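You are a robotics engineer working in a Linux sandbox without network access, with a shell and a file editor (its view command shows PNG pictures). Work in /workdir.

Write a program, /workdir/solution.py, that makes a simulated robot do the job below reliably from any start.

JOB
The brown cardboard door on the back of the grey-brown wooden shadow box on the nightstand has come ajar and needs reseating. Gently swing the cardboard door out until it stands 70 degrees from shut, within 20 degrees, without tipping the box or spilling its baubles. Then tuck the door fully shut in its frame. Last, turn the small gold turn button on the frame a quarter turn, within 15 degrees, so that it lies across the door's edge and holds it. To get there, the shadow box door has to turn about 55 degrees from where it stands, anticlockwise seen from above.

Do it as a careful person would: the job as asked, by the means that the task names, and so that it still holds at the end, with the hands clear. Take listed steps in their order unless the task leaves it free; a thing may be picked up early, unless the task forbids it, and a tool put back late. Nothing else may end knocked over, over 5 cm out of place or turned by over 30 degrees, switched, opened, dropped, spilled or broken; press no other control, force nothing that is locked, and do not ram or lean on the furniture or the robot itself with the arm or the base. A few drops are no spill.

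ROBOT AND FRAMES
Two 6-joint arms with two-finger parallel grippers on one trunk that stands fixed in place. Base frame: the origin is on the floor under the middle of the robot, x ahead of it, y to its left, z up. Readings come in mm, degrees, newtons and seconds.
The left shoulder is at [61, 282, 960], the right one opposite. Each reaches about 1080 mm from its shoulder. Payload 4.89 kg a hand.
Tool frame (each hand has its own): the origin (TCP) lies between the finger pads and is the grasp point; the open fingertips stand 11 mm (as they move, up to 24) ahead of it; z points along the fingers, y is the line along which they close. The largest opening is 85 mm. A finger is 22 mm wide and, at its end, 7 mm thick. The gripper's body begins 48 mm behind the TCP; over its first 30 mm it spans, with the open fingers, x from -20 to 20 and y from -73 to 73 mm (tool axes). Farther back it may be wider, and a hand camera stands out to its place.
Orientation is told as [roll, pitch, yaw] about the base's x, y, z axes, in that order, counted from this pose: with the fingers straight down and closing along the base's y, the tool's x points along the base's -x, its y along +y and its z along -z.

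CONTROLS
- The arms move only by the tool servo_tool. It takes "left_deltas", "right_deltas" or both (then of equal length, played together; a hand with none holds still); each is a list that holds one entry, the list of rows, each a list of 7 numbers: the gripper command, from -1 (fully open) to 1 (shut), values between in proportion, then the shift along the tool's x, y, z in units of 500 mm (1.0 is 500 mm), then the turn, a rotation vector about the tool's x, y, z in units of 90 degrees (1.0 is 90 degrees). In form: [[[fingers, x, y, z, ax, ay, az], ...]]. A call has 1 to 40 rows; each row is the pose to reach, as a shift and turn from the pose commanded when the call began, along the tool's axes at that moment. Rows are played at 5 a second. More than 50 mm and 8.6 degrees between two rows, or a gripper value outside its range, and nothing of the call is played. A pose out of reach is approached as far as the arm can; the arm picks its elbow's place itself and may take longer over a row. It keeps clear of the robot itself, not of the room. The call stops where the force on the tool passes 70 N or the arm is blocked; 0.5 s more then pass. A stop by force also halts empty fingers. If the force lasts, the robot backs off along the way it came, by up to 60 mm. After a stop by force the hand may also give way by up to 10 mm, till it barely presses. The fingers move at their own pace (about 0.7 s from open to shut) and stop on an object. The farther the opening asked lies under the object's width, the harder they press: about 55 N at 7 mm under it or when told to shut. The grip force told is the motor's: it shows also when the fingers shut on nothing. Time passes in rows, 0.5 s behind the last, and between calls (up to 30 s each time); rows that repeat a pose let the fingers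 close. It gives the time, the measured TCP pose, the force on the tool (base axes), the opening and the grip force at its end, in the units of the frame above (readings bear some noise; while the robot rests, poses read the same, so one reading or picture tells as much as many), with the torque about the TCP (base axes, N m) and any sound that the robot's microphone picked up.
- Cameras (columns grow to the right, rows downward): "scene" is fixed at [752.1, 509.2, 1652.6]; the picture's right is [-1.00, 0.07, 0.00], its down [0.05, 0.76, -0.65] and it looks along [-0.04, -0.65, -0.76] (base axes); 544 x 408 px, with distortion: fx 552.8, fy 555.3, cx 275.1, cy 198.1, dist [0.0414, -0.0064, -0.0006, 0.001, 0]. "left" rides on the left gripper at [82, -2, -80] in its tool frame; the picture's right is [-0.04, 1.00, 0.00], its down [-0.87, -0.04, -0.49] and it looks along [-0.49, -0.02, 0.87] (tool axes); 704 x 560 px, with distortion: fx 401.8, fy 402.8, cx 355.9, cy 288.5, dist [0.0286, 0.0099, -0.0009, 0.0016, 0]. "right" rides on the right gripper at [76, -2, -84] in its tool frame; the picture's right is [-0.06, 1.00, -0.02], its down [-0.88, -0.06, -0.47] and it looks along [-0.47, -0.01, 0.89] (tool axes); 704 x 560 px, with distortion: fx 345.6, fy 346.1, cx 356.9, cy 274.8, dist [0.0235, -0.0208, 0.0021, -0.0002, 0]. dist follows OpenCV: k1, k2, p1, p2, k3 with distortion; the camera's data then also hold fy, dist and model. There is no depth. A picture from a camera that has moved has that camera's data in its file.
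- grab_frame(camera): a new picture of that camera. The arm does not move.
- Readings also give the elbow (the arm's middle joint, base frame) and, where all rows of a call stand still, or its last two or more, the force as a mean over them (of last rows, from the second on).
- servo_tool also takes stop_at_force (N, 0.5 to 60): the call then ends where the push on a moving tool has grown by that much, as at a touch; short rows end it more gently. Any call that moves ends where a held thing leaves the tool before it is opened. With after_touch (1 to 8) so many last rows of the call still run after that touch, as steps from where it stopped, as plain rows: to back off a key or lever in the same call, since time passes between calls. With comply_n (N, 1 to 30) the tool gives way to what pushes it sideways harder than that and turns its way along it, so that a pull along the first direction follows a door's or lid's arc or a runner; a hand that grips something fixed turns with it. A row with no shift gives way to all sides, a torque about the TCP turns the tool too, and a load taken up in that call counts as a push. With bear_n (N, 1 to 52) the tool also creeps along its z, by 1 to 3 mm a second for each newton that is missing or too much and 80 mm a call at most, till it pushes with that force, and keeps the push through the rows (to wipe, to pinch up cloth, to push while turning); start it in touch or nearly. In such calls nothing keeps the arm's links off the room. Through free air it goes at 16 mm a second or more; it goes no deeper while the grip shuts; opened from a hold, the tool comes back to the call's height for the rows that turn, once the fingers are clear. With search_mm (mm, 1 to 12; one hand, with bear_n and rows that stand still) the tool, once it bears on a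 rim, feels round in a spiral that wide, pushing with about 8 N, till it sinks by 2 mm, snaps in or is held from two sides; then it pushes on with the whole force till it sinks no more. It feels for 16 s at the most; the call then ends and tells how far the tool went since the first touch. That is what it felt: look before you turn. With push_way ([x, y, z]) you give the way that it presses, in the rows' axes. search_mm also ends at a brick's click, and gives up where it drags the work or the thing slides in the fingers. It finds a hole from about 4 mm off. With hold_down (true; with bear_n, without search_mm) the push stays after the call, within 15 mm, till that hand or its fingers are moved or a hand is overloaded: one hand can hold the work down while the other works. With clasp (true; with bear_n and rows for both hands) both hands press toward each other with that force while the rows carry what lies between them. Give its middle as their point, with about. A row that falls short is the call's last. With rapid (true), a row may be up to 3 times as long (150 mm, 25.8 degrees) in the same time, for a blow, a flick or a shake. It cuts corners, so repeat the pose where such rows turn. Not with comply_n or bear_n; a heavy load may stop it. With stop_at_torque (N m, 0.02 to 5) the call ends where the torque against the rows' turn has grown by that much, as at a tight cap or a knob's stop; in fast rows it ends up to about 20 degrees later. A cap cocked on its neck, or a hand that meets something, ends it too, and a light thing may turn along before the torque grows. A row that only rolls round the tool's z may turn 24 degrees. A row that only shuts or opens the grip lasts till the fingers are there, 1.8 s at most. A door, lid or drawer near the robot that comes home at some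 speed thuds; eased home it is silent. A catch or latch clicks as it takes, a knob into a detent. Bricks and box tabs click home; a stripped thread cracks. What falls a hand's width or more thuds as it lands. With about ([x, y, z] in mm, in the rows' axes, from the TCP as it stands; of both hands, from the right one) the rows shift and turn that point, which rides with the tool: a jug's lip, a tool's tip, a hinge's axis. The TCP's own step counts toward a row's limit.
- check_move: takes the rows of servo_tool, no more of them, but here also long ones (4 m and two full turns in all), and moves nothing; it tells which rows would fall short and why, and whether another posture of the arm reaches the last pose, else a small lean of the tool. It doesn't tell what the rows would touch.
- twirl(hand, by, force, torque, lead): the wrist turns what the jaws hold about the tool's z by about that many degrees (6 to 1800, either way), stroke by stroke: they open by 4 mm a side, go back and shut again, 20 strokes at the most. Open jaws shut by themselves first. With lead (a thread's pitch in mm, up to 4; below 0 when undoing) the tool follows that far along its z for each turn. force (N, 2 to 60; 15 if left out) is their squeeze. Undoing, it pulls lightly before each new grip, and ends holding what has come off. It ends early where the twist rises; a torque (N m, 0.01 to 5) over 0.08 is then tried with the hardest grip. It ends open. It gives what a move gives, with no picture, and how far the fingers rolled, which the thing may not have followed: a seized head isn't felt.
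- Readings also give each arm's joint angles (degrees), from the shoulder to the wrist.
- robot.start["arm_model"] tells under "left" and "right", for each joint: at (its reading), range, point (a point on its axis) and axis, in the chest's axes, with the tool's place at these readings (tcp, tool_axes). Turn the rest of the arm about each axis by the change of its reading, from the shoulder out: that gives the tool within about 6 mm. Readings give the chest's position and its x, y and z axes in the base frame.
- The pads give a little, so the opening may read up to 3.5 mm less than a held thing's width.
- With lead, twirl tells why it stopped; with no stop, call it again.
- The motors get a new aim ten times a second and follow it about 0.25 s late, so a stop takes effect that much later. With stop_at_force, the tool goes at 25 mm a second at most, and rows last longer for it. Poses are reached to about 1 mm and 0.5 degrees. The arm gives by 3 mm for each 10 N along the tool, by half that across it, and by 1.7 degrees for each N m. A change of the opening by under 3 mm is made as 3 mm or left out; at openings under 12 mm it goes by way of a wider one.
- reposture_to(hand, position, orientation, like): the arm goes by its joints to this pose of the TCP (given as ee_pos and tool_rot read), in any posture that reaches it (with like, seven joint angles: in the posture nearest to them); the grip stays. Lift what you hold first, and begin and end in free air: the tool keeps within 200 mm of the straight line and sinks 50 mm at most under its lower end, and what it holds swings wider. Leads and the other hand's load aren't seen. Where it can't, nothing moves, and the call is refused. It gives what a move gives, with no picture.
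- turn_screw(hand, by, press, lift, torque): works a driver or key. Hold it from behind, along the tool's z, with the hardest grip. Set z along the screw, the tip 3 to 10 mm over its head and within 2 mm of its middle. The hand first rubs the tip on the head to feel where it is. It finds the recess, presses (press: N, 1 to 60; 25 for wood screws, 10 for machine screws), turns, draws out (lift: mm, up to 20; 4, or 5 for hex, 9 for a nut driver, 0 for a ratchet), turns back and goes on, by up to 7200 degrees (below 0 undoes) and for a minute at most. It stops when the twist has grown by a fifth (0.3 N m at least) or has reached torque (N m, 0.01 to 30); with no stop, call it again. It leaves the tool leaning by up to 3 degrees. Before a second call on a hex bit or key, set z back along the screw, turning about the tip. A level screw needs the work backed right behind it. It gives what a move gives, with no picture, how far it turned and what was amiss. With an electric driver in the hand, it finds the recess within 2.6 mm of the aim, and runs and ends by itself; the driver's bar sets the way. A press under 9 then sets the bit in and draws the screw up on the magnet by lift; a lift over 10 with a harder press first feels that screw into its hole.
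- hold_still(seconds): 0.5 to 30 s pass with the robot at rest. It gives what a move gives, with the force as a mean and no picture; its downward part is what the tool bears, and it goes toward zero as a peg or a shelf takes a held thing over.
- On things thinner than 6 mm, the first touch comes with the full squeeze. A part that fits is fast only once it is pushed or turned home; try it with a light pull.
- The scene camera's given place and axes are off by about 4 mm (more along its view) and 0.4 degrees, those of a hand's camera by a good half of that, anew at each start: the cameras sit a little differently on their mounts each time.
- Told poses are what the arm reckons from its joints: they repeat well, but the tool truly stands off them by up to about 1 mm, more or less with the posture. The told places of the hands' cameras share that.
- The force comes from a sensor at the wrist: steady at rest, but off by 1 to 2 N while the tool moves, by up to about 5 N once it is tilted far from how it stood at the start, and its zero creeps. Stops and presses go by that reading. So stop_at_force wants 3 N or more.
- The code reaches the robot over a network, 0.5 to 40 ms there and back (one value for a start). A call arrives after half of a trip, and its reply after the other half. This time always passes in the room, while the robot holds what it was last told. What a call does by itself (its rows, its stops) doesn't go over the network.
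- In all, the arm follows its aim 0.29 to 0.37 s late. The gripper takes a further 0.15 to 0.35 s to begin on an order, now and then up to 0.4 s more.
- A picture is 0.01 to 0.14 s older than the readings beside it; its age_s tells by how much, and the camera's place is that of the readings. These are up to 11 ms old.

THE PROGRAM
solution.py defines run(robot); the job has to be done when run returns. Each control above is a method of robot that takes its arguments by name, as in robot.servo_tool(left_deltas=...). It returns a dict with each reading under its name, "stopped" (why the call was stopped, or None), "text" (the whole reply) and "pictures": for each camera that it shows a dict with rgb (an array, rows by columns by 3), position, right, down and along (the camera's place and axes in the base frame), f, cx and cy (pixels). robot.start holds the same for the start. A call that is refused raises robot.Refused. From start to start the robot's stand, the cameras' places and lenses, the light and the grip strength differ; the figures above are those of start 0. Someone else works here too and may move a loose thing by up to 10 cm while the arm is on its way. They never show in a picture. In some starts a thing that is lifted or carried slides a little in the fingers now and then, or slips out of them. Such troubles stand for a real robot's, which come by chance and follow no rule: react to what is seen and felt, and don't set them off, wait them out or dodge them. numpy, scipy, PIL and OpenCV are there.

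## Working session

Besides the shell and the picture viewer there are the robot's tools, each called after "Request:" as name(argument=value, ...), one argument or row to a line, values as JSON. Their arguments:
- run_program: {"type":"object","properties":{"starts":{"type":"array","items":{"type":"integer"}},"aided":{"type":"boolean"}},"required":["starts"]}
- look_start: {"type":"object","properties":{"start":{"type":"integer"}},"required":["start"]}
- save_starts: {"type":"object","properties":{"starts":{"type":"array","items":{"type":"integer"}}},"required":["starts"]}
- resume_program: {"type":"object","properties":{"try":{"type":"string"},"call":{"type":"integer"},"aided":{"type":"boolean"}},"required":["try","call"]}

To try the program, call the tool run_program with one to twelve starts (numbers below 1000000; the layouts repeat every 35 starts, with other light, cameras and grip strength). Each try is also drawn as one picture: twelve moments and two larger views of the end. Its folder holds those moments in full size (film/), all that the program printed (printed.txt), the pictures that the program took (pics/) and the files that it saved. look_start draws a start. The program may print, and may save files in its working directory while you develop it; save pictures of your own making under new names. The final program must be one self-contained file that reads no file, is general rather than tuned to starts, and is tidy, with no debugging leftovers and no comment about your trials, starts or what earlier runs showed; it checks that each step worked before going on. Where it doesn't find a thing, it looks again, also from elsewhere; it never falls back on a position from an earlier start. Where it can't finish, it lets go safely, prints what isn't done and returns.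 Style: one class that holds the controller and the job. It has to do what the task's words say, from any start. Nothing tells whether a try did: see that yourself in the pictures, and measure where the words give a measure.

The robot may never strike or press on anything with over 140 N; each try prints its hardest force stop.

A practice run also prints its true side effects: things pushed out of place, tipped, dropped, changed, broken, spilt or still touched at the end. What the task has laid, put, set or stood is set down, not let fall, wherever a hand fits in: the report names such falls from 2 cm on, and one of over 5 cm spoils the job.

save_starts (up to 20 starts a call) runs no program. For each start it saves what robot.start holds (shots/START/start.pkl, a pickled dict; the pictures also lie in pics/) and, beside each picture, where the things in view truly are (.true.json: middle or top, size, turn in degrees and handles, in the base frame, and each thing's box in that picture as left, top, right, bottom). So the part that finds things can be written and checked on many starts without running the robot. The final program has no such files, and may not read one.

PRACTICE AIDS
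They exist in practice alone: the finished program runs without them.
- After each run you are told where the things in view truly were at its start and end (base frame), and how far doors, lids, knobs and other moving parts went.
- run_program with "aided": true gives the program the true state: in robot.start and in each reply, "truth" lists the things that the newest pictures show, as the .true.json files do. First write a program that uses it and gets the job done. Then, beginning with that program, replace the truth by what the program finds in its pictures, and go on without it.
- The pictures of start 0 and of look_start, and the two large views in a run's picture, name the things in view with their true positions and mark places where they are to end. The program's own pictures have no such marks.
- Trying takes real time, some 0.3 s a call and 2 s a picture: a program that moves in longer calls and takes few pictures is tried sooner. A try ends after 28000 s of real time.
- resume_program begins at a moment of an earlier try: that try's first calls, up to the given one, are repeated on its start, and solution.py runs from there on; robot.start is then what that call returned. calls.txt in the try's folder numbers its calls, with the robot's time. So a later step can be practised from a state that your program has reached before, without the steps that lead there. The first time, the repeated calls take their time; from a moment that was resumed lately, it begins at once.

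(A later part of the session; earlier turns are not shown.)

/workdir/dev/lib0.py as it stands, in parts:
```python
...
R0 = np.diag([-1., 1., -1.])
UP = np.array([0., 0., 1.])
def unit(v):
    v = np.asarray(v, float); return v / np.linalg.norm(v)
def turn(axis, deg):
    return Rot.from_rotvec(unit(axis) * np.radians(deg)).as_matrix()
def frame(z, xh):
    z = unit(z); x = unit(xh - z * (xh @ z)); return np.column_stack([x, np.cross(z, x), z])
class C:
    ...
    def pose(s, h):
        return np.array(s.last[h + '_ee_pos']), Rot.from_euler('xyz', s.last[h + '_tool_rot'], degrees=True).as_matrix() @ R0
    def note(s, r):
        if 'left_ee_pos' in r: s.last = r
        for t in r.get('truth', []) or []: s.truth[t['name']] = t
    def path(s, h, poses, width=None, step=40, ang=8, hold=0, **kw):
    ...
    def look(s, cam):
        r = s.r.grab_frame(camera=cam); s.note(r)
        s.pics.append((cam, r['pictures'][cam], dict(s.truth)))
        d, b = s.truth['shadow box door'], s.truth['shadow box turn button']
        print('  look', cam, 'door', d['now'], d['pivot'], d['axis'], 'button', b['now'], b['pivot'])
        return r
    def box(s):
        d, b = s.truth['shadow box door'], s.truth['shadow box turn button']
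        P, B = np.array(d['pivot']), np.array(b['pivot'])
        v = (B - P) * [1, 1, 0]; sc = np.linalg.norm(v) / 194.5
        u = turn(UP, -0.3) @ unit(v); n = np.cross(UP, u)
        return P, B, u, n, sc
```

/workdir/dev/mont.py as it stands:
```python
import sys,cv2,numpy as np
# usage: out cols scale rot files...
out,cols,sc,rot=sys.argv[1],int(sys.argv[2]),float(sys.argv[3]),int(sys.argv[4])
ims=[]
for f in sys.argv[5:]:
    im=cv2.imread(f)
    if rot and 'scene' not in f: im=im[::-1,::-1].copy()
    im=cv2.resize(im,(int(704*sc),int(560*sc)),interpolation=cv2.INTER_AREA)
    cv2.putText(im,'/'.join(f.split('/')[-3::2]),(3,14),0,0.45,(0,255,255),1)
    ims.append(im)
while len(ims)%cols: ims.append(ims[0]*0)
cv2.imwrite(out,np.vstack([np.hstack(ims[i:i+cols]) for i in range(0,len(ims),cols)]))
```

Request:
resume_program(
  try="004_start0",
  call=32,
  aided=true,
)

```text
start 0: the program ran to its end; ended at 120 s after 22 calls; force stops 0; side effects: none; picture: runs/006_start0/film.png
truly, at the start (base frame, mm): shadow box door middle [858.0, -28.0, 875.0], turned to 15.0 degrees (shut 0.0, open 120.0); shadow box turn button middle [896.0, 71.0, 932.0], turned to 90.0 degrees (shut 0.0, open 90.0)
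truly, at the end (base frame, mm): shadow box door middle [887.0, -30.0, 875.0], turned to 0.4 degrees (shut 0.0, open 120.0); shadow box turn button middle [904.0, 60.0, 921.0], turned to -0.0 degrees (shut 0.0, open 90.0); bauble middle [929.0, 34.0, 828.0], turned 4.0 degrees; shadow box middle [917.0, -38.0, 875.0], turned 76.0 degrees; gift bow middle [925.0, -42.0, 1047.0], turned 77.0 degrees; black jar candle middle [1025.0, 188.0, 788.0], turned -52.0 degrees; striped jar candle middle [1136.0, 154.0, 805.0], turned -74.0 degrees; glass vase middle [1086.0, 330.0, 895.0], turned -67.0 degrees; wood slice middle [1091.0, 226.0, 730.0], turned -66.0 degrees; top nightstand drawer middle [939.0, 51.0, 578.0], slid to 0.0 (shut 0.0, open 298.0); glass candle lid middle [1103.0, -73.0, 729.0], turned -144.0 degrees; red jar candle middle [1069.0, -205.0, 766.0], turned -126.0 degrees
truly, parts that move: shadow box door turns from 0 (shut) to 120 (open) degrees: 15 at the start, 0 to 15 on the way, 0.4 at the end; shadow box turn button turns from 0 (shut) to 90 (open) degrees: 90 at the start, -0 to 90 on the way, -0 at the end; top nightstand drawer slides from 0 (shut) to 298 (open) mm: 0 at the start, 0 to 0 on the way, 0 at the end
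2] 0.26 F [3.4, 2.8, -0.5] T [-0.02, 0.02, 0.22] w 2.4 q [15.0, 66.5, 0.0, 73.6, 230.2, 90.5, -60.1] []
60     door 0.1 [863.0, -119.0, 875.0] [0.0, 0.0, 1.0] btn 30.2 [909.0, 70.0, 921.0] box [917.0, -37.0, 875.0] 0 []
left t 102.4 err [-0.3  0.   0.3] 0.31 F [1.6, 2.8, -0.1] T [-0.03, -0.01, 0.03] w 2.4 q [15.2, 67.1, 0.0, 73.2, 230.5, 91.0, -75.1] []
75     door 0.1 [863.0, -119.0, 875.0] [0.0, 0.0, 1.0] btn 15.1 [909.0, 69.0, 921.0] box [917.0, -38.0, 875.0] 0 []
left t 104.8 err [ 0.  -0.1  0.8] 0.06 F [1.2, 3.9, 0.5] T [-0.02, -0.01, -0.09] w 2.4 q [15.3, 67.2, 0.0, 73.2, 230.3, 91.1, -85.0] []
85     door 0.1 [863.0, -119.0, 875.0] [0.0, 0.0, 1.0] btn 5.2 [910.0, 69.0, 921.0] box [918.0, -38.0, 875.0] 0 []
left t 106.8 err [ 0.3 -0.4  0.7] 0.17 F [0.4, 3.8, 2.2] T [0.0, 0.0, -0.14] w 2.4 q [15.2, 67.4, 0.0, 73.0, 230.5, 90.8, -90.0] []
90     door 0.1 [863.0, -120.0, 875.0] [0.0, 0.0, 1.0] btn 0.2 [910.0, 69.0, 921.0] box [918.0, -38.0, 875.0] 0 []
left t 108.8 err [ 0.1 -0.4  1.8] 1.36 F [2.9, 0.9, 5.2] T [-0.79, 0.1, -0.05] w 3.6 q [15.2, 67.6, 0.0, 72.8, 230.8, 90.8, -93.7] []
95     door 0.1 [863.0, -120.0, 875.0] [0.0, 0.0, 1.0] btn -0.0 [910.0, 69.0, 921.0] box [917.0, -38.0, 875.0] 0 []
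left t 111.0 err [-0.  -0.4  3.2] 0.42 F [3.7, 1.5, 9.9] T [-0.84, -0.07, -0.35] w 5.2 q [15.2, 67.6, 0.0, 72.8, 230.8, 90.8, -99.9] []
100     door 0.1 [863.0, -120.0, 875.0] [0.0, 0.0, 1.0] btn -0.0 [910.0, 69.0, 921.0] box [917.0, -38.0, 875.0] 0 []
  look left door 0.1 [863.0, -120.0, 875.0] [0.0, 0.0, 1.0] button -0.0 [910.0, 69.0, 921.0]
left t 113.4 err [-0.3 -0.3 -4.8] 1.62 F [2.0, -3.0, 4.6] T [0.1, 0.04, 0.16] w 14.4 q [15.3, 67.6, 0.0, 73.2, 230.1, 91.1, -91.5] []
     door 0.1 [863.0, -120.0, 875.0] [0.0, 0.0, 1.0] btn -0.0 [910.0, 69.0, 921.0] box [917.0, -38.0, 875.0] 0 []
left t 116.8 err [ 0.7  0.5 -2.6] 0.42 F [2.2, -0.7, -0.3] T [0.08, -0.04, 0.09] w 14.0 q [15.3, 63.8, 0.0, 83.0, 236.3, 91.1, -90.1] []
  look left door 0.4 [863.0, -120.0, 875.0] [0.0, 0.0, 1.0] button -0.0 [910.0, 69.0, 921.0]
     door 0.4 [863.0, -120.0, 875.0] [0.0, 0.0, 1.0] btn -0.0 [910.0, 69.0, 921.0] box [917.0, -38.0, 875.0] 0 []
left t 119.8 err [-0.6  0.   0. ] 0.20 F [2.6, -1.4, -1.1] T [0.05, -0.16, 0.14] w 60.3 q [13.8, 60.8, 0.0, 86.6, 237.2, 89.5, 0.0] []
  look left door 0.4 [863.0, -120.0, 875.0] [0.0, 0.0, 1.0] button -0.0 [910.0, 69.0, 921.0]
     door 0.4 [863.0, -120.0, 875.0] [0.0, 0.0, 1.0] btn -0.0 [910.0, 69.0, 921.0] box [917.0, -38.0, 875.0] 0 []
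```

```bash
cd /workdir && d=$(ls -d runs/* | tail -1); cat $d/printed.txt | sed 's/ q \[.*//' | head -20; python3 dev/mont.py /tmp/m.png 4 0.7 1 $(ls $d/pics/*.png | tail -4)
```

```text
  look left door 0.0 [863.0, -119.0, 875.0] [0.0, 0.0, 1.0] button 90.0 [910.0, 70.0, 921.0]
left t 80.2 err [0.3 0.  0.5] 0.40 F [1.8, -0.6, 0.3] T [0.09, 0.03, 0.07] w 12.7
     door 0.0 [863.0, -119.0, 875.0] [0.0, 0.0, 1.0] btn 90.0 [910.0, 70.0, 921.0] box [918.0, -37.0, 875.0] 0 []
left t 83.0 err [ 0.2 -0.5 -0.3] 0.11 F [2.3, -0.6, -0.2] T [0.06, -0.05, 0.04] w 12.7
     door 0.0 [863.0, -119.0, 875.0] [0.0, 0.0, 1.0] btn 90.0 [910.0, 70.0, 921.0] box [918.0, -37.0, 875.0] 0 []
left t 85.7 err [ 0.1  0.2 -0.4] 0.04 F [2.8, -1.5, -1.2] T [0.05, -0.15, 0.09] w 2.4
  look left door 0.1 [863.0, -118.0, 875.0] [0.0, 0.0, 1.0] button 90.0 [910.0, 70.0, 921.0]
     door 0.1 [863.0, -118.0, 875.0] [0.0, 0.0, 1.0] btn 90.0 [910.0, 70.0, 921.0] box [918.0, -37.0, 875.0] 0 []
left t 88.3 err [-0.4  0.2  0.3] 0.57 F [3.4, -1.9, -1.7] T [-0.03, 0.03, -0.07] w 2.4
10     door 0.1 [864.0, -119.0, 875.0] [0.01, 0.0, 1.0] btn 80.6 [909.0, 70.0, 922.0] box [918.0, -37.0, 875.0] 0 []
left t 90.8 err [ 0.6 -0.1  0.5] 0.07 F [2.2, 0.8, -0.9] T [-0.04, -0.01, 0.07] w 2.4
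20     door 0.1 [863.0, -118.0, 875.0] [0.0, 0.0, 1.0] btn 70.4 [910.0, 70.0, 922.0] box [918.0, -37.0, 875.0] 0 []
left t 93.5 err [-0.5  0.4  0.2] 0.15 F [2.1, 1.9, 0.8] T [0.08, 0.19, 0.09] w 2.4
30     door 0.1 [863.0, -119.0, 875.0] [0.0, 0.0, 1.0] btn 60.2 [909.0, 70.0, 922.0] box [917.0, -37.0, 875.0] 0 []
left t 96.4 err [0.2 0.5 0.2] 0.26 F [2.7, 2.4, -0.2] T [-0.02, 0.01, 0.02] w 2.4
45     door 0.1 [863.0, -119.0, 875.0] [0.0, 0.0, 1.0] btn 45.5 [910.0, 70.0, 922.0] box [918.0, -37.0, 875.0] 0 []
left t 99.4 err [-0.3  0.3  0.2] 0.26 F [3.4, 2.8, -0.5] T [-0.02, 0.02, 0.22] w 2.4
60     door 0.1 [863.0, -119.0, 875.0] [0.0, 0.0, 1.0] btn 30.2 [909.0, 70.0, 921.0] box [917.0, -37.0, 875.0] 0 []
left t 102.4 err [-0.3  0.   0.3] 0.31 F [1.6, 2.8, -0.1] T [-0.03, -0.01, 0.03] w 2.4
75     door 0.1 [863.0, -119.0, 875.0] [0.0, 0.0, 1.0] btn 15.1 [909.0, 69.0, 921.0] box [917.0, -38.0, 875.0] 0 []
```

View /tmp/m.png

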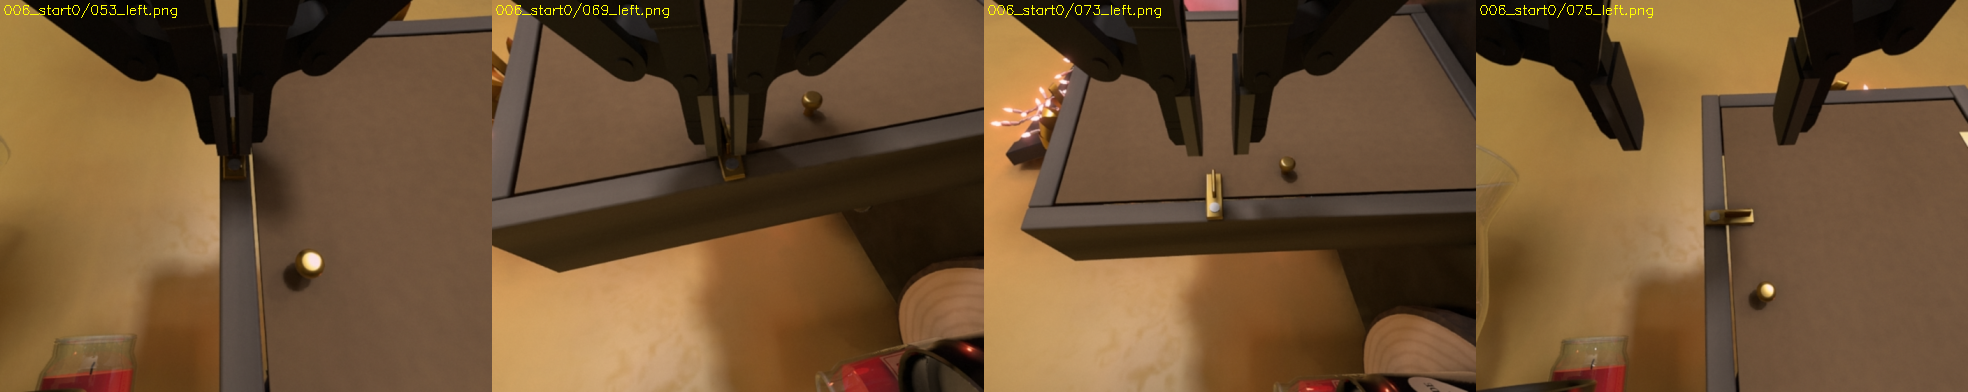

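```bash
cd /workdir && cat > dev/e5.py <<'E'
def run(robot):
    c = C(robot)
    mid = (c.pose('left')[0] + c.pose('right')[0]) / 2
    target = np.array([750, mid[1], 880.])
    for h, side in (('left', 1), ('right', -1)):
        p, Q = c.pose(h)
        eye = np.array([370, mid[1] + side * 220, 1340.])
        d = unit(target - eye); yaw = np.degrees(np.arctan2(d[1], d[0])); el = np.degrees(-np.arcsin(d[2])) + 15
        Q1 = turn(UP, yaw) @ turn([0, 1, 0], el - 90) @ R0
        p1 = eye - Q1 @ [80, 0, -82]
        c.path(h, [(np.array([p[0], p[1], p1[2]]), Q), (p1, Q1)], hold=2)
    for cam in ('left', 'right', 'scene'): c.look(cam)
    pickle.dump(c.pics, open('pics.pkl', 'wb'))
E
cat dev/lib0.py dev/e5.py | sed 's/^        print(h, .*$//; s/^        print(.  look.*$//' > solution.py
```

```text
(no output)
```

Request:
run_program(
  starts=[36,38,41],
  aided=true,
)

```text
start 36: the program ran to its end; ended at 7 s after 5 calls; force stops 0; side effects: none; picture: runs/007_start36/film.png
truly, at the start (base frame, mm): shadow box door middle [780.0, 98.0, 823.0], turned to 15.0 degrees (shut 0.0, open 120.0); shadow box turn button middle [862.0, 151.0, 876.0], turned to 90.0 degrees (shut 0.0, open 90.0); gift bow middle [815.0, 62.0, 982.0], turned 42.0 degrees; bauble middle [812.0, 57.0, 818.0], turned 140.0 degrees; shadow box middle [816.0, 62.0, 823.0], turned 42.0 degrees; bauble middle [832.0, 76.0, 784.0], turned -137.0 degrees; bauble middle [849.0, 91.0, 746.0], turned 28.0 degrees; bauble middle [867.0, 107.0, 779.0], turned -8.0 degrees; bauble middle [832.0, 76.0, 711.0], turned -53.0 degrees
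truly, at the end (base frame, mm): shadow box door middle [780.0, 98.0, 823.0], turned to 15.0 degrees (shut 0.0, open 120.0); shadow box turn button middle [862.0, 151.0, 876.0], turned to 90.0 degrees (shut 0.0, open 90.0)
truly, parts that move: shadow box door turns from 0 (shut) to 120 (open) degrees: 15 at the start, 15 to 15 on the way, 15 at the end; shadow box turn button turns from 0 (shut) to 90 (open) degrees: 90 at the start, 90 to 90 on the way, 90 at the end

start 38: the program ran to its end; ended at 6 s after 5 calls; force stops 0; side effects: none; picture: runs/007_start38/film.png
truly, at the start (base frame, mm): shadow box door middle [550.0, 442.0, 809.0], turned to 15.0 degrees (shut 0.0, open 120.0); shadow box turn button middle [464.0, 486.0, 860.0], turned to 90.0 degrees (shut 0.0, open 90.0); gift bow middle [563.0, 490.0, 964.0], turned 163.0 degrees; shadow box middle [562.0, 491.0, 809.0], turned 163.0 degrees; bauble middle [568.0, 490.0, 804.0], turned -100.0 degrees; bauble middle [543.0, 498.0, 771.0], turned -17.0 degrees; bauble middle [606.0, 478.0, 800.0], turned -40.0 degrees; bauble middle [583.0, 485.0, 768.0], turned -11.0 degrees; bauble middle [522.0, 504.0, 733.0], turned 148.0 degrees; bauble middle [564.0, 491.0, 733.0], turned -44.0 degrees; bauble middle [626.0, 472.0, 767.0], turned -91.0 degrees; bauble middle [604.0, 479.0, 734.0], turned -101.0 degrees; bauble middle [543.0, 498.0, 698.0], turned 67.0 degrees; black jar candle middle [521.0, 699.0, 728.0], turned -42.0 degrees
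truly, at the end (base frame, mm): shadow box door middle [550.0, 442.0, 809.0], turned to 15.0 degrees (shut 0.0, open 120.0); shadow box turn button middle [464.0, 486.0, 860.0], turned to 90.0 degrees (shut 0.0, open 90.0); gift bow middle [563.0, 490.0, 964.0], turned 163.0 degrees
truly, parts that move: shadow box door turns from 0 (shut) to 120 (open) degrees: 15 at the start, 15 to 15 on the way, 15 at the end; shadow box turn button turns from 0 (shut) to 90 (open) degrees: 90 at the start, 90 to 90 on the way, 90 at the end

start 41: the program ran to its end; ended at 6 s after 5 calls; force stops 0; side effects: none; picture: runs/007_start41/film.png
truly, at the start (base frame, mm): shadow box door middle [597.0, 105.0, 913.0], turned to 15.0 degrees (shut 0.0, open 120.0); shadow box turn button middle [518.0, 179.0, 972.0], turned to 90.0 degrees (shut 0.0, open 90.0); gift bow middle [627.0, 153.0, 1089.0], turned 147.0 degrees; pine cone middle [480.0, 489.0, 982.0], turned -13.0 degrees; pine cone middle [513.0, 505.0, 932.0], turned -7.0 degrees; shadow box middle [626.0, 154.0, 913.0], turned 147.0 degrees; glass vase middle [508.0, 492.0, 921.0], turned -12.0 degrees; black jar candle middle [582.0, 362.0, 823.0], turned 2.0 degrees; striped jar candle middle [671.0, 432.0, 840.0], turned -20.0 degrees; wood slice middle [590.0, 437.0, 763.0], turned -12.0 degrees
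truly, at the end (base frame, mm): shadow box door middle [597.0, 105.0, 913.0], turned to 15.0 degrees (shut 0.0, open 120.0); shadow box turn button middle [518.0, 179.0, 972.0], turned to 90.0 degrees (shut 0.0, open 90.0); gift bow middle [627.0, 153.0, 1089.0], turned 147.0 degrees; shadow box middle [626.0, 154.0, 913.0], turned 147.0 degrees
truly, parts that move: shadow box door turns from 0 (shut) to 120 (open) degrees: 15 at the start, 15 to 15 on the way, 15 at the end; shadow box turn button turns from 0 (shut) to 90 (open) degrees: 90 at the start, 90 to 90 on the way, 90 at the end
```

```bash
cd /workdir; python3 dev/mont.py /tmp/m.png 3 0.7 1 $(for d in $(ls -d runs/* | tail -3); do ls $d/pics/*.png | tail -3; done)
```

```text
(no output)
```

View /tmp/m.png

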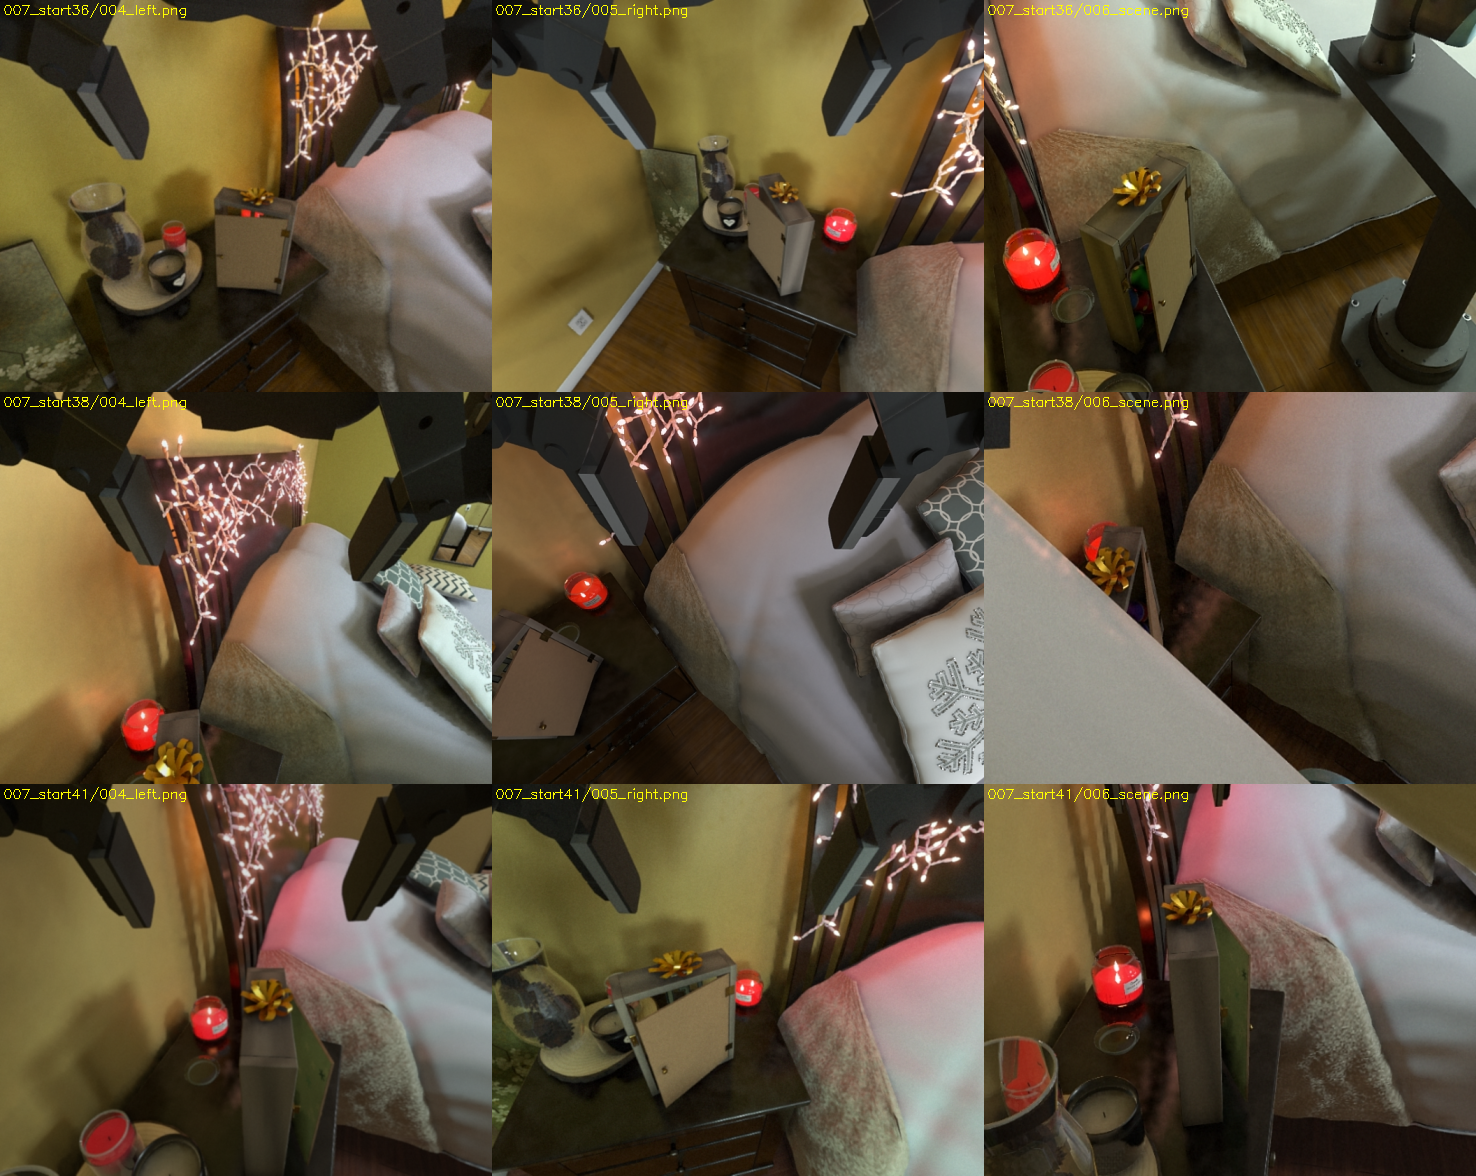

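```bash
cd /workdir && cat > dev/e6.py <<'E'
def run(robot):
    c = C(robot)
    P, B, u, n, sc = c.box()
    def door(a, r, off, z): return P + turn(UP, a) @ (u * r + n * off) + UP * z
    tip = lambda p, Q: (p - Q[:, 2] * 24, Q)
    def cage(a, r, z, e=65):
        d = turn(UP, a) @ u; e = np.radians(e)
        return tip(door(a, r * sc, -2, 143 * sc + z), frame(-d * np.cos(e) - UP * np.sin(e), d))
    def st(tag, a):
        t = c.truth; F = np.array(c.last['left_wrist_force'])
        print(tag, 'door', t['shadow box door']['now'], 'dB', np.array(t['shadow box turn button']['pivot']) - B, 'Fn %.2f' % (F @ turn(UP, a) @ n), end=' | ')
    p, Q = c.pose('left')
    c.path('left', [(p + UP * 80, Q), cage(15, 200, 120)], width=20)
    c.path('left', [cage(15, 200, 30), cage(15, 172, -14)], step=15, hold=8); c.look('left'); st('free', 15)
    for a in (19, 21, 25, 40, 72):
        c.path('left', [cage(a, 172, -14)] if a < 30 else [cage(x, 172, -14) for x in range(25 if a == 40 else 40, a + 1, 2)], ang=2, hold=3); st(a, a)
    print()
    c.path('left', [cage(70, 172, -14), cage(70, 172, 30), cage(70, 45, 30), cage(70, 45, -12)], step=15, hold=8); st('free', 70)
    for a in (85, 88, 91, 94):
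        c.path('left', [cage(a, 45, -12)], ang=2, hold=3); st(a, a)
    c.path('left', [cage(86, 45, -12)], ang=2, hold=8); st('free', 90)
    print()
    c.path('left', [cage(86, 60, 60)], step=15)
    Q = frame(-n * .7 - UP * .7, -UP)
    c.path('left', [tip(door(0, 150, 60, 200 * sc), Q), tip(door(0, 150, 25, 156 * sc), Q)], width=0, hold=8); st('free', 0)
    for d in (10, 8, 6, 4, 2, 12):
        c.path('left', [tip(door(0, 150, d, 145 * sc), Q)], step=2, hold=8); st(d, 0)
    print()
    for k in range(4):
        c.note(robot.hold_still(seconds=2)); print(c.last['left_wrist_force'], end='')
    pickle.dump(c.pics, open('pics.pkl', 'wb'))
E
cat dev/lib0.py dev/e6.py | sed 's/^        print(h, .*$//; s/^        print(.  look.*$//' > solution.py
```

```text
(no output)
```

Request:
run_program(
  starts=[40,45,56,69],
  aided=true,
)

```text
start 40: the program ran to its end; ended at 73 s after 26 calls; force stops 0; side effects: none; picture: runs/008_start40/film.png
truly, at the start (base frame, mm): shadow box door middle [750.0, -14.0, 799.0], turned to 15.0 degrees (shut 0.0, open 120.0); shadow box turn button middle [786.0, 74.0, 851.0], turned to 90.0 degrees (shut 0.0, open 90.0); gift bow middle [799.0, -24.0, 953.0], turned 77.0 degrees; shadow box middle [799.0, -23.0, 799.0], turned 77.0 degrees; red jar candle middle [981.0, -165.0, 701.0], turned -87.0 degrees
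truly, at the end (base frame, mm): shadow box door middle [675.0, -67.0, 799.0], turned to 85.2 degrees (shut 0.0, open 120.0); shadow box turn button middle [794.0, 73.0, 851.0], turned to 90.0 degrees (shut 0.0, open 90.0); gift bow middle [802.0, -25.0, 953.0], turned 75.0 degrees; shadow box middle [803.0, -24.0, 799.0], turned 75.0 degrees; bauble middle [802.0, -29.0, 795.0], turned 172.0 degrees; bauble middle [809.0, -3.0, 762.0], turned -105.0 degrees; bauble middle [820.0, 40.0, 757.0], turned 23.0 degrees; bauble middle [792.0, -67.0, 791.0], turned -127.0 degrees; bauble middle [798.0, -45.0, 759.0], turned -99.0 degrees; bauble middle [814.0, 17.0, 725.0], turned 60.0 degrees; bauble middle [787.0, -88.0, 758.0], turned -176.0 degrees; bauble middle [803.0, -25.0, 725.0], turned -132.0 degrees; bauble middle [793.0, -65.0, 726.0], turned 174.0 degrees; bauble middle [820.0, 39.0, 691.0], turned -106.0 degrees; bauble middle [809.0, -4.0, 691.0], turned -14.0 degrees; bauble middle [798.0, -45.0, 691.0], turned 155.0 degrees
truly, parts that move: shadow box door turns from 0 (shut) to 120 (open) degrees: 15 at the start, 15 to 85.2 on the way, 85.2 at the end; shadow box turn button turns from 0 (shut) to 90 (open) degrees: 90 at the start, 90 to 90 on the way, 90 at the end; top nightstand drawer slides from 0 (shut) to 269 (open) mm: 0 at the start, 0 to 0 on the way, 0 at the end
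free door 15.0 dB [0. 0. 0.] Fn 1.04 | 19 door 15.9 dB [0. 0. 0.] Fn 0.53 | 21 door 18.1 dB [0. 0. 0.] Fn 0.53 | 25 door 21.9 dB [0. 0. 0.] Fn 0.59 | 40 door 36.0 dB [0. 0. 0.] Fn 0.63 | 72 door 69.0 dB [0. 0. 0.] Fn -0.24 | 
free door 69.0 dB [0. 0. 0.] Fn -0.03 | 85 door 75.4 dB [0. 0. 0.] Fn -0.28 | 88 door 79.5 dB [0. 0. 0.] Fn -0.66 | 91 door 82.1 dB [0. 0. 0.] Fn -0.49 | 94 door 85.1 dB [0. 0. 0.] Fn -0.77 | free door 85.1 dB [0. 0. 0.] Fn -0.05 | 
free door 85.1 dB [0. 0. 0.] Fn 0.72 | 10 door 85.1 dB [0. 0. 0.] Fn 0.50 | 8 door 85.1 dB [1. 0. 0.] Fn 1.44 | 6 door 85.1 dB [3. 0. 0.] Fn 1.21 | 4 door 85.2 dB [6. 0. 0.] Fn 1.50 | 2 door 85.2 dB [8. 0. 0.] Fn 1.30 | 12 door 85.2 dB [8. 0. 0.] Fn -0.25 | 
[0.7, 0.3, -0.2][0.4, 0.3, -0.3][0.3, 0.4, -0.3][0.6, 0.2, -0.2]

start 45: the program ran to its end; ended at 71 s after 26 calls; force stops 0; side effects: none; picture: runs/008_start45/film.png
truly, at the start (base frame, mm): shadow box door middle [724.0, -17.0, 888.0], turned to 15.0 degrees (shut 0.0, open 120.0); shadow box turn button middle [733.0, 91.0, 946.0], turned to 90.0 degrees (shut 0.0, open 90.0); gift bow middle [780.0, -11.0, 1063.0], turned 95.0 degrees; shadow box middle [780.0, -10.0, 888.0], turned 95.0 degrees
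truly, at the end (base frame, mm): shadow box door middle [659.0, -110.0, 888.0], turned to 88.3 degrees (shut 0.0, open 120.0); shadow box turn button middle [733.0, 91.0, 946.0], turned to 90.0 degrees (shut 0.0, open 90.0); gift bow middle [780.0, -11.0, 1063.0], turned 95.0 degrees; shadow box middle [780.0, -10.0, 888.0], turned 95.0 degrees; bauble middle [783.0, -16.0, 882.0], turned -169.0 degrees; bauble middle [786.0, -60.0, 878.0], turned -109.0 degrees; bauble middle [780.0, 15.0, 845.0], turned -85.0 degrees; bauble middle [775.0, 65.0, 840.0], turned 46.0 degrees; bauble middle [784.0, -34.0, 842.0], turned -79.0 degrees; bauble middle [787.0, -84.0, 841.0], turned -159.0 degrees; bauble middle [778.0, 39.0, 803.0], turned 80.0 degrees; bauble middle [782.0, -10.0, 804.0], turned -114.0 degrees; bauble middle [785.0, -58.0, 804.0], turned -168.0 degrees; bauble middle [779.0, 64.0, 764.0], turned -59.0 degrees; bauble middle [779.0, 14.0, 764.0], turned 6.0 degrees; bauble middle [783.0, -35.0, 764.0], turned 173.0 degrees
truly, parts that move: shadow box door turns from 0 (shut) to 120 (open) degrees: 15 at the start, 15 to 88.3 on the way, 88.3 at the end; shadow box turn button turns from 0 (shut) to 90 (open) degrees: 90 at the start, 90 to 90 on the way, 90 at the end
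free door 15.0 dB [0. 0. 0.] Fn -0.03 | 19 door 16.8 dB [0. 0. 0.] Fn -0.71 | 21 door 19.0 dB [0. 0. 0.] Fn -0.27 | 25 door 22.9 dB [0. 0. 0.] Fn -1.13 | 40 door 36.8 dB [0. 0. 0.] Fn -0.78 | 72 door 70.2 dB [0. 0. 0.] Fn 0.48 | 
free door 70.2 dB [0. 0. 0.] Fn 0.91 | 85 door 79.3 dB [0. 0. 0.] Fn 1.70 | 88 door 82.0 dB [0. 0. 0.] Fn 1.30 | 91 door 84.9 dB [0. 0. 0.] Fn 1.59 | 94 door 88.3 dB [0. 0. 0.] Fn 2.65 | free door 88.3 dB [0. 0. 0.] Fn 1.26 | 
free door 88.3 dB [0. 0. 0.] Fn -0.25 | 10 door 88.3 dB [0. 0. 0.] Fn 0.51 | 8 door 88.3 dB [0. 0. 0.] Fn -0.03 | 6 door 88.3 dB [2. 0. 0.] Fn 1.33 | 4 door 88.3 dB [3. 0. 1.] Fn 1.29 | 2 door 88.3 dB [5. 0. 1.] Fn 1.33 | 12 door 88.3 dB [1. 0. 0.] Fn -0.58 | 
[0.9, -2.6, 0.4][0.6, -2.7, 0.5][0.8, -2.6, 0.5][0.9, -2.7, 0.3]

start 56: the program ran to its end; ended at 74 s after 26 calls; force stops 0; side effects: none; picture: runs/008_start56/film.png
truly, at the start (base frame, mm): shadow box door middle [765.0, -74.0, 802.0], turned to 15.0 degrees (shut 0.0, open 120.0); shadow box turn button middle [799.0, 16.0, 853.0], turned to 90.0 degrees (shut 0.0, open 90.0); gift bow middle [814.0, -82.0, 956.0], turned 79.0 degrees; shadow box middle [814.0, -81.0, 802.0], turned 79.0 degrees
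truly, at the end (base frame, mm): shadow box door middle [690.0, -128.0, 802.0], turned to 85.3 degrees (shut 0.0, open 120.0); shadow box turn button middle [807.0, 16.0, 853.0], turned to 90.0 degrees (shut 0.0, open 90.0); gift bow middle [817.0, -83.0, 956.0], turned 76.0 degrees; shadow box middle [818.0, -82.0, 802.0], turned 76.0 degrees; bauble middle [817.0, -87.0, 797.0], turned 173.0 degrees; bauble middle [823.0, -61.0, 764.0], turned -103.0 degrees; bauble middle [808.0, -125.0, 793.0], turned -126.0 degrees; bauble middle [834.0, -17.0, 759.0], turned 25.0 degrees; bauble middle [813.0, -103.0, 761.0], turned -98.0 degrees; bauble middle [828.0, -40.0, 727.0], turned 62.0 degrees; bauble middle [803.0, -146.0, 760.0], turned -175.0 degrees; bauble middle [818.0, -82.0, 727.0], turned -130.0 degrees; bauble middle [808.0, -124.0, 728.0], turned 175.0 degrees; bauble middle [834.0, -18.0, 693.0], turned -104.0 degrees; bauble middle [824.0, -62.0, 693.0], turned -12.0 degrees; bauble middle [813.0, -103.0, 693.0], turned 156.0 degrees
truly, parts that move: shadow box door turns from 0 (shut) to 120 (open) degrees: 15 at the start, 15 to 85.3 on the way, 85.3 at the end; shadow box turn button turns from 0 (shut) to 90 (open) degrees: 90 at the start, 90 to 90 on the way, 90 at the end; top nightstand drawer slides from 0 (shut) to 270 (open) mm: 0 at the start, 0 to 0 on the way, 0 at the end
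free door 15.0 dB [0. 0. 0.] Fn -0.59 | 19 door 16.3 dB [0. 0. 0.] Fn -1.11 | 21 door 18.0 dB [0. 0. 0.] Fn -0.97 | 25 door 22.3 dB [0. 0. 0.] Fn -1.27 | 40 door 36.1 dB [0. 0. 0.] Fn -2.06 | 72 door 68.9 dB [0. 0. 0.] Fn -1.14 | 
free door 68.9 dB [0. 0. 0.] Fn -0.55 | 85 door 76.4 dB [0. 0. 0.] Fn -1.35 | 88 door 78.9 dB [0. 0. 0.] Fn -0.75 | 91 door 82.8 dB [0. 0. 0.] Fn -0.43 | 94 door 85.3 dB [0. 0. 0.] Fn -0.20 | free door 85.3 dB [0. 0. 0.] Fn -0.08 | 
free door 85.3 dB [0. 0. 0.] Fn -0.55 | 10 door 85.3 dB [0. 0. 0.] Fn 0.20 | 8 door 85.3 dB [1. 0. 0.] Fn 0.85 | 6 door 85.3 dB [3. 0. 0.] Fn 0.85 | 4 door 85.3 dB [5. 0. 0.] Fn 1.26 | 2 door 85.3 dB [8. 0. 0.] Fn 1.41 | 12 door 85.3 dB [8. 0. 0.] Fn -0.65 | 
[0.6, 0.2, -1.2][0.5, 0.2, -0.8][0.4, -0.1, -0.9][0.8, 0.1, -1.1]

start 69: the program ran to its end; ended at 72 s after 26 calls; force stops 0; side effects: none; picture: runs/008_start69/film.png
truly, at the start (base frame, mm): shadow box door middle [738.0, -60.0, 787.0], turned to 15.0 degrees (shut 0.0, open 120.0); shadow box turn button middle [733.0, 35.0, 838.0], turned to 90.0 degrees (shut 0.0, open 90.0); gift bow middle [786.0, -47.0, 941.0], turned 103.0 degrees; glass vase middle [895.0, 284.0, 797.0], turned -59.0 degrees; bauble middle [797.0, -89.0, 778.0], turned -100.0 degrees; bauble middle [801.0, -110.0, 746.0], turned -151.0 degrees; black jar candle middle [851.0, 160.0, 707.0], turned -45.0 degrees; bauble middle [788.0, -52.0, 782.0], turned -160.0 degrees; shadow box middle [786.0, -46.0, 787.0], turned 103.0 degrees; bauble middle [792.0, -67.0, 747.0], turned -71.0 degrees; bauble middle [782.0, -26.0, 750.0], turned -77.0 degrees; bauble middle [777.0, -5.0, 713.0], turned 88.0 degrees; bauble middle [796.0, -88.0, 714.0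], turned -161.0 degrees; bauble middle [772.0, 16.0, 679.0], turned -75.0 degrees; bauble middle [801.0, -109.0, 679.0], turned 35.0 degrees; bauble middle [787.0, -47.0, 713.0], turned -104.0 degrees
truly, at the end (base frame, mm): shadow box door middle [693.0, -140.0, 787.0], turned to 86.0 degrees (shut 0.0, open 120.0); shadow box turn button middle [740.0, 39.0, 838.0], turned to 90.0 degrees (shut 0.0, open 90.0); gift bow middle [790.0, -46.0, 941.0], turned 101.0 degrees; shadow box middle [789.0, -45.0, 787.0], turned 101.0 degrees; bauble middle [791.0, -50.0, 782.0], turned -163.0 degrees; bauble middle [786.0, -24.0, 750.0], turned -79.0 degrees; bauble middle [798.0, -88.0, 778.0], turned -102.0 degrees; bauble middle [778.0, 19.0, 745.0], turned 49.0 degrees; bauble middle [794.0, -66.0, 747.0], turned -73.0 degrees; bauble middle [782.0, -3.0, 713.0], turned 86.0 degrees; bauble middle [802.0, -109.0, 746.0], turned -152.0 degrees; bauble middle [790.0, -46.0, 713.0], turned -106.0 degrees; bauble middle [798.0, -87.0, 713.0], turned -161.0 degrees; bauble middle [778.0, 19.0, 679.0], turned -79.0 degrees; bauble middle [786.0, -25.0, 679.0], turned 12.0 degrees; bauble middle [794.0, -67.0, 678.0], turned -180.0 degrees
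truly, parts that move: shadow box door turns from 0 (shut) to 120 (open) degrees: 15 at the start, 15 to 86 on the way, 86 at the end; shadow box turn button turns from 0 (shut) to 90 (open) degrees: 90 at the start, 90 to 90 on the way, 90 at the end
free door 15.0 dB [0. 0. 0.] Fn -1.43 | 19 door 15.7 dB [0. 0. 0.] Fn -1.31 | 21 door 18.1 dB [0. 0. 0.] Fn -1.36 | 25 door 21.9 dB [0. 0. 0.] Fn -0.89 | 40 door 36.3 dB [0. 0. 0.] Fn -0.50 | 72 door 69.1 dB [0. 0. 0.] Fn 0.06 | 
free door 69.1 dB [0. 0. 0.] Fn 0.01 | 85 door 77.0 dB [0. 0. 0.] Fn -0.23 | 88 door 79.4 dB [0. 0. 0.] Fn -0.13 | 91 door 82.3 dB [0. 0. 0.] Fn 0.19 | 94 door 86.0 dB [0. 0. 0.] Fn -0.20 | free door 86.0 dB [0. 0. 0.] Fn 0.62 | 
free door 86.0 dB [0. 0. 0.] Fn 1.03 | 10 door 86.0 dB [0. 0. 0.] Fn 0.97 | 8 door 86.0 dB [0. 0. 0.] Fn 1.70 | 6 door 86.0 dB [3. 2. 0.] Fn 1.06 | 4 door 86.0 dB [5. 2. 0.] Fn 1.53 | 2 door 86.0 dB [7. 3. 0.] Fn 2.11 | 12 door 86.0 dB [7. 3. 0.] Fn 0.91 | 
[-0.4, -0.6, 2.0][-0.4, -0.7, 2.1][-0.8, -0.7, 2.0][-0.7, -0.6, 1.7]
```

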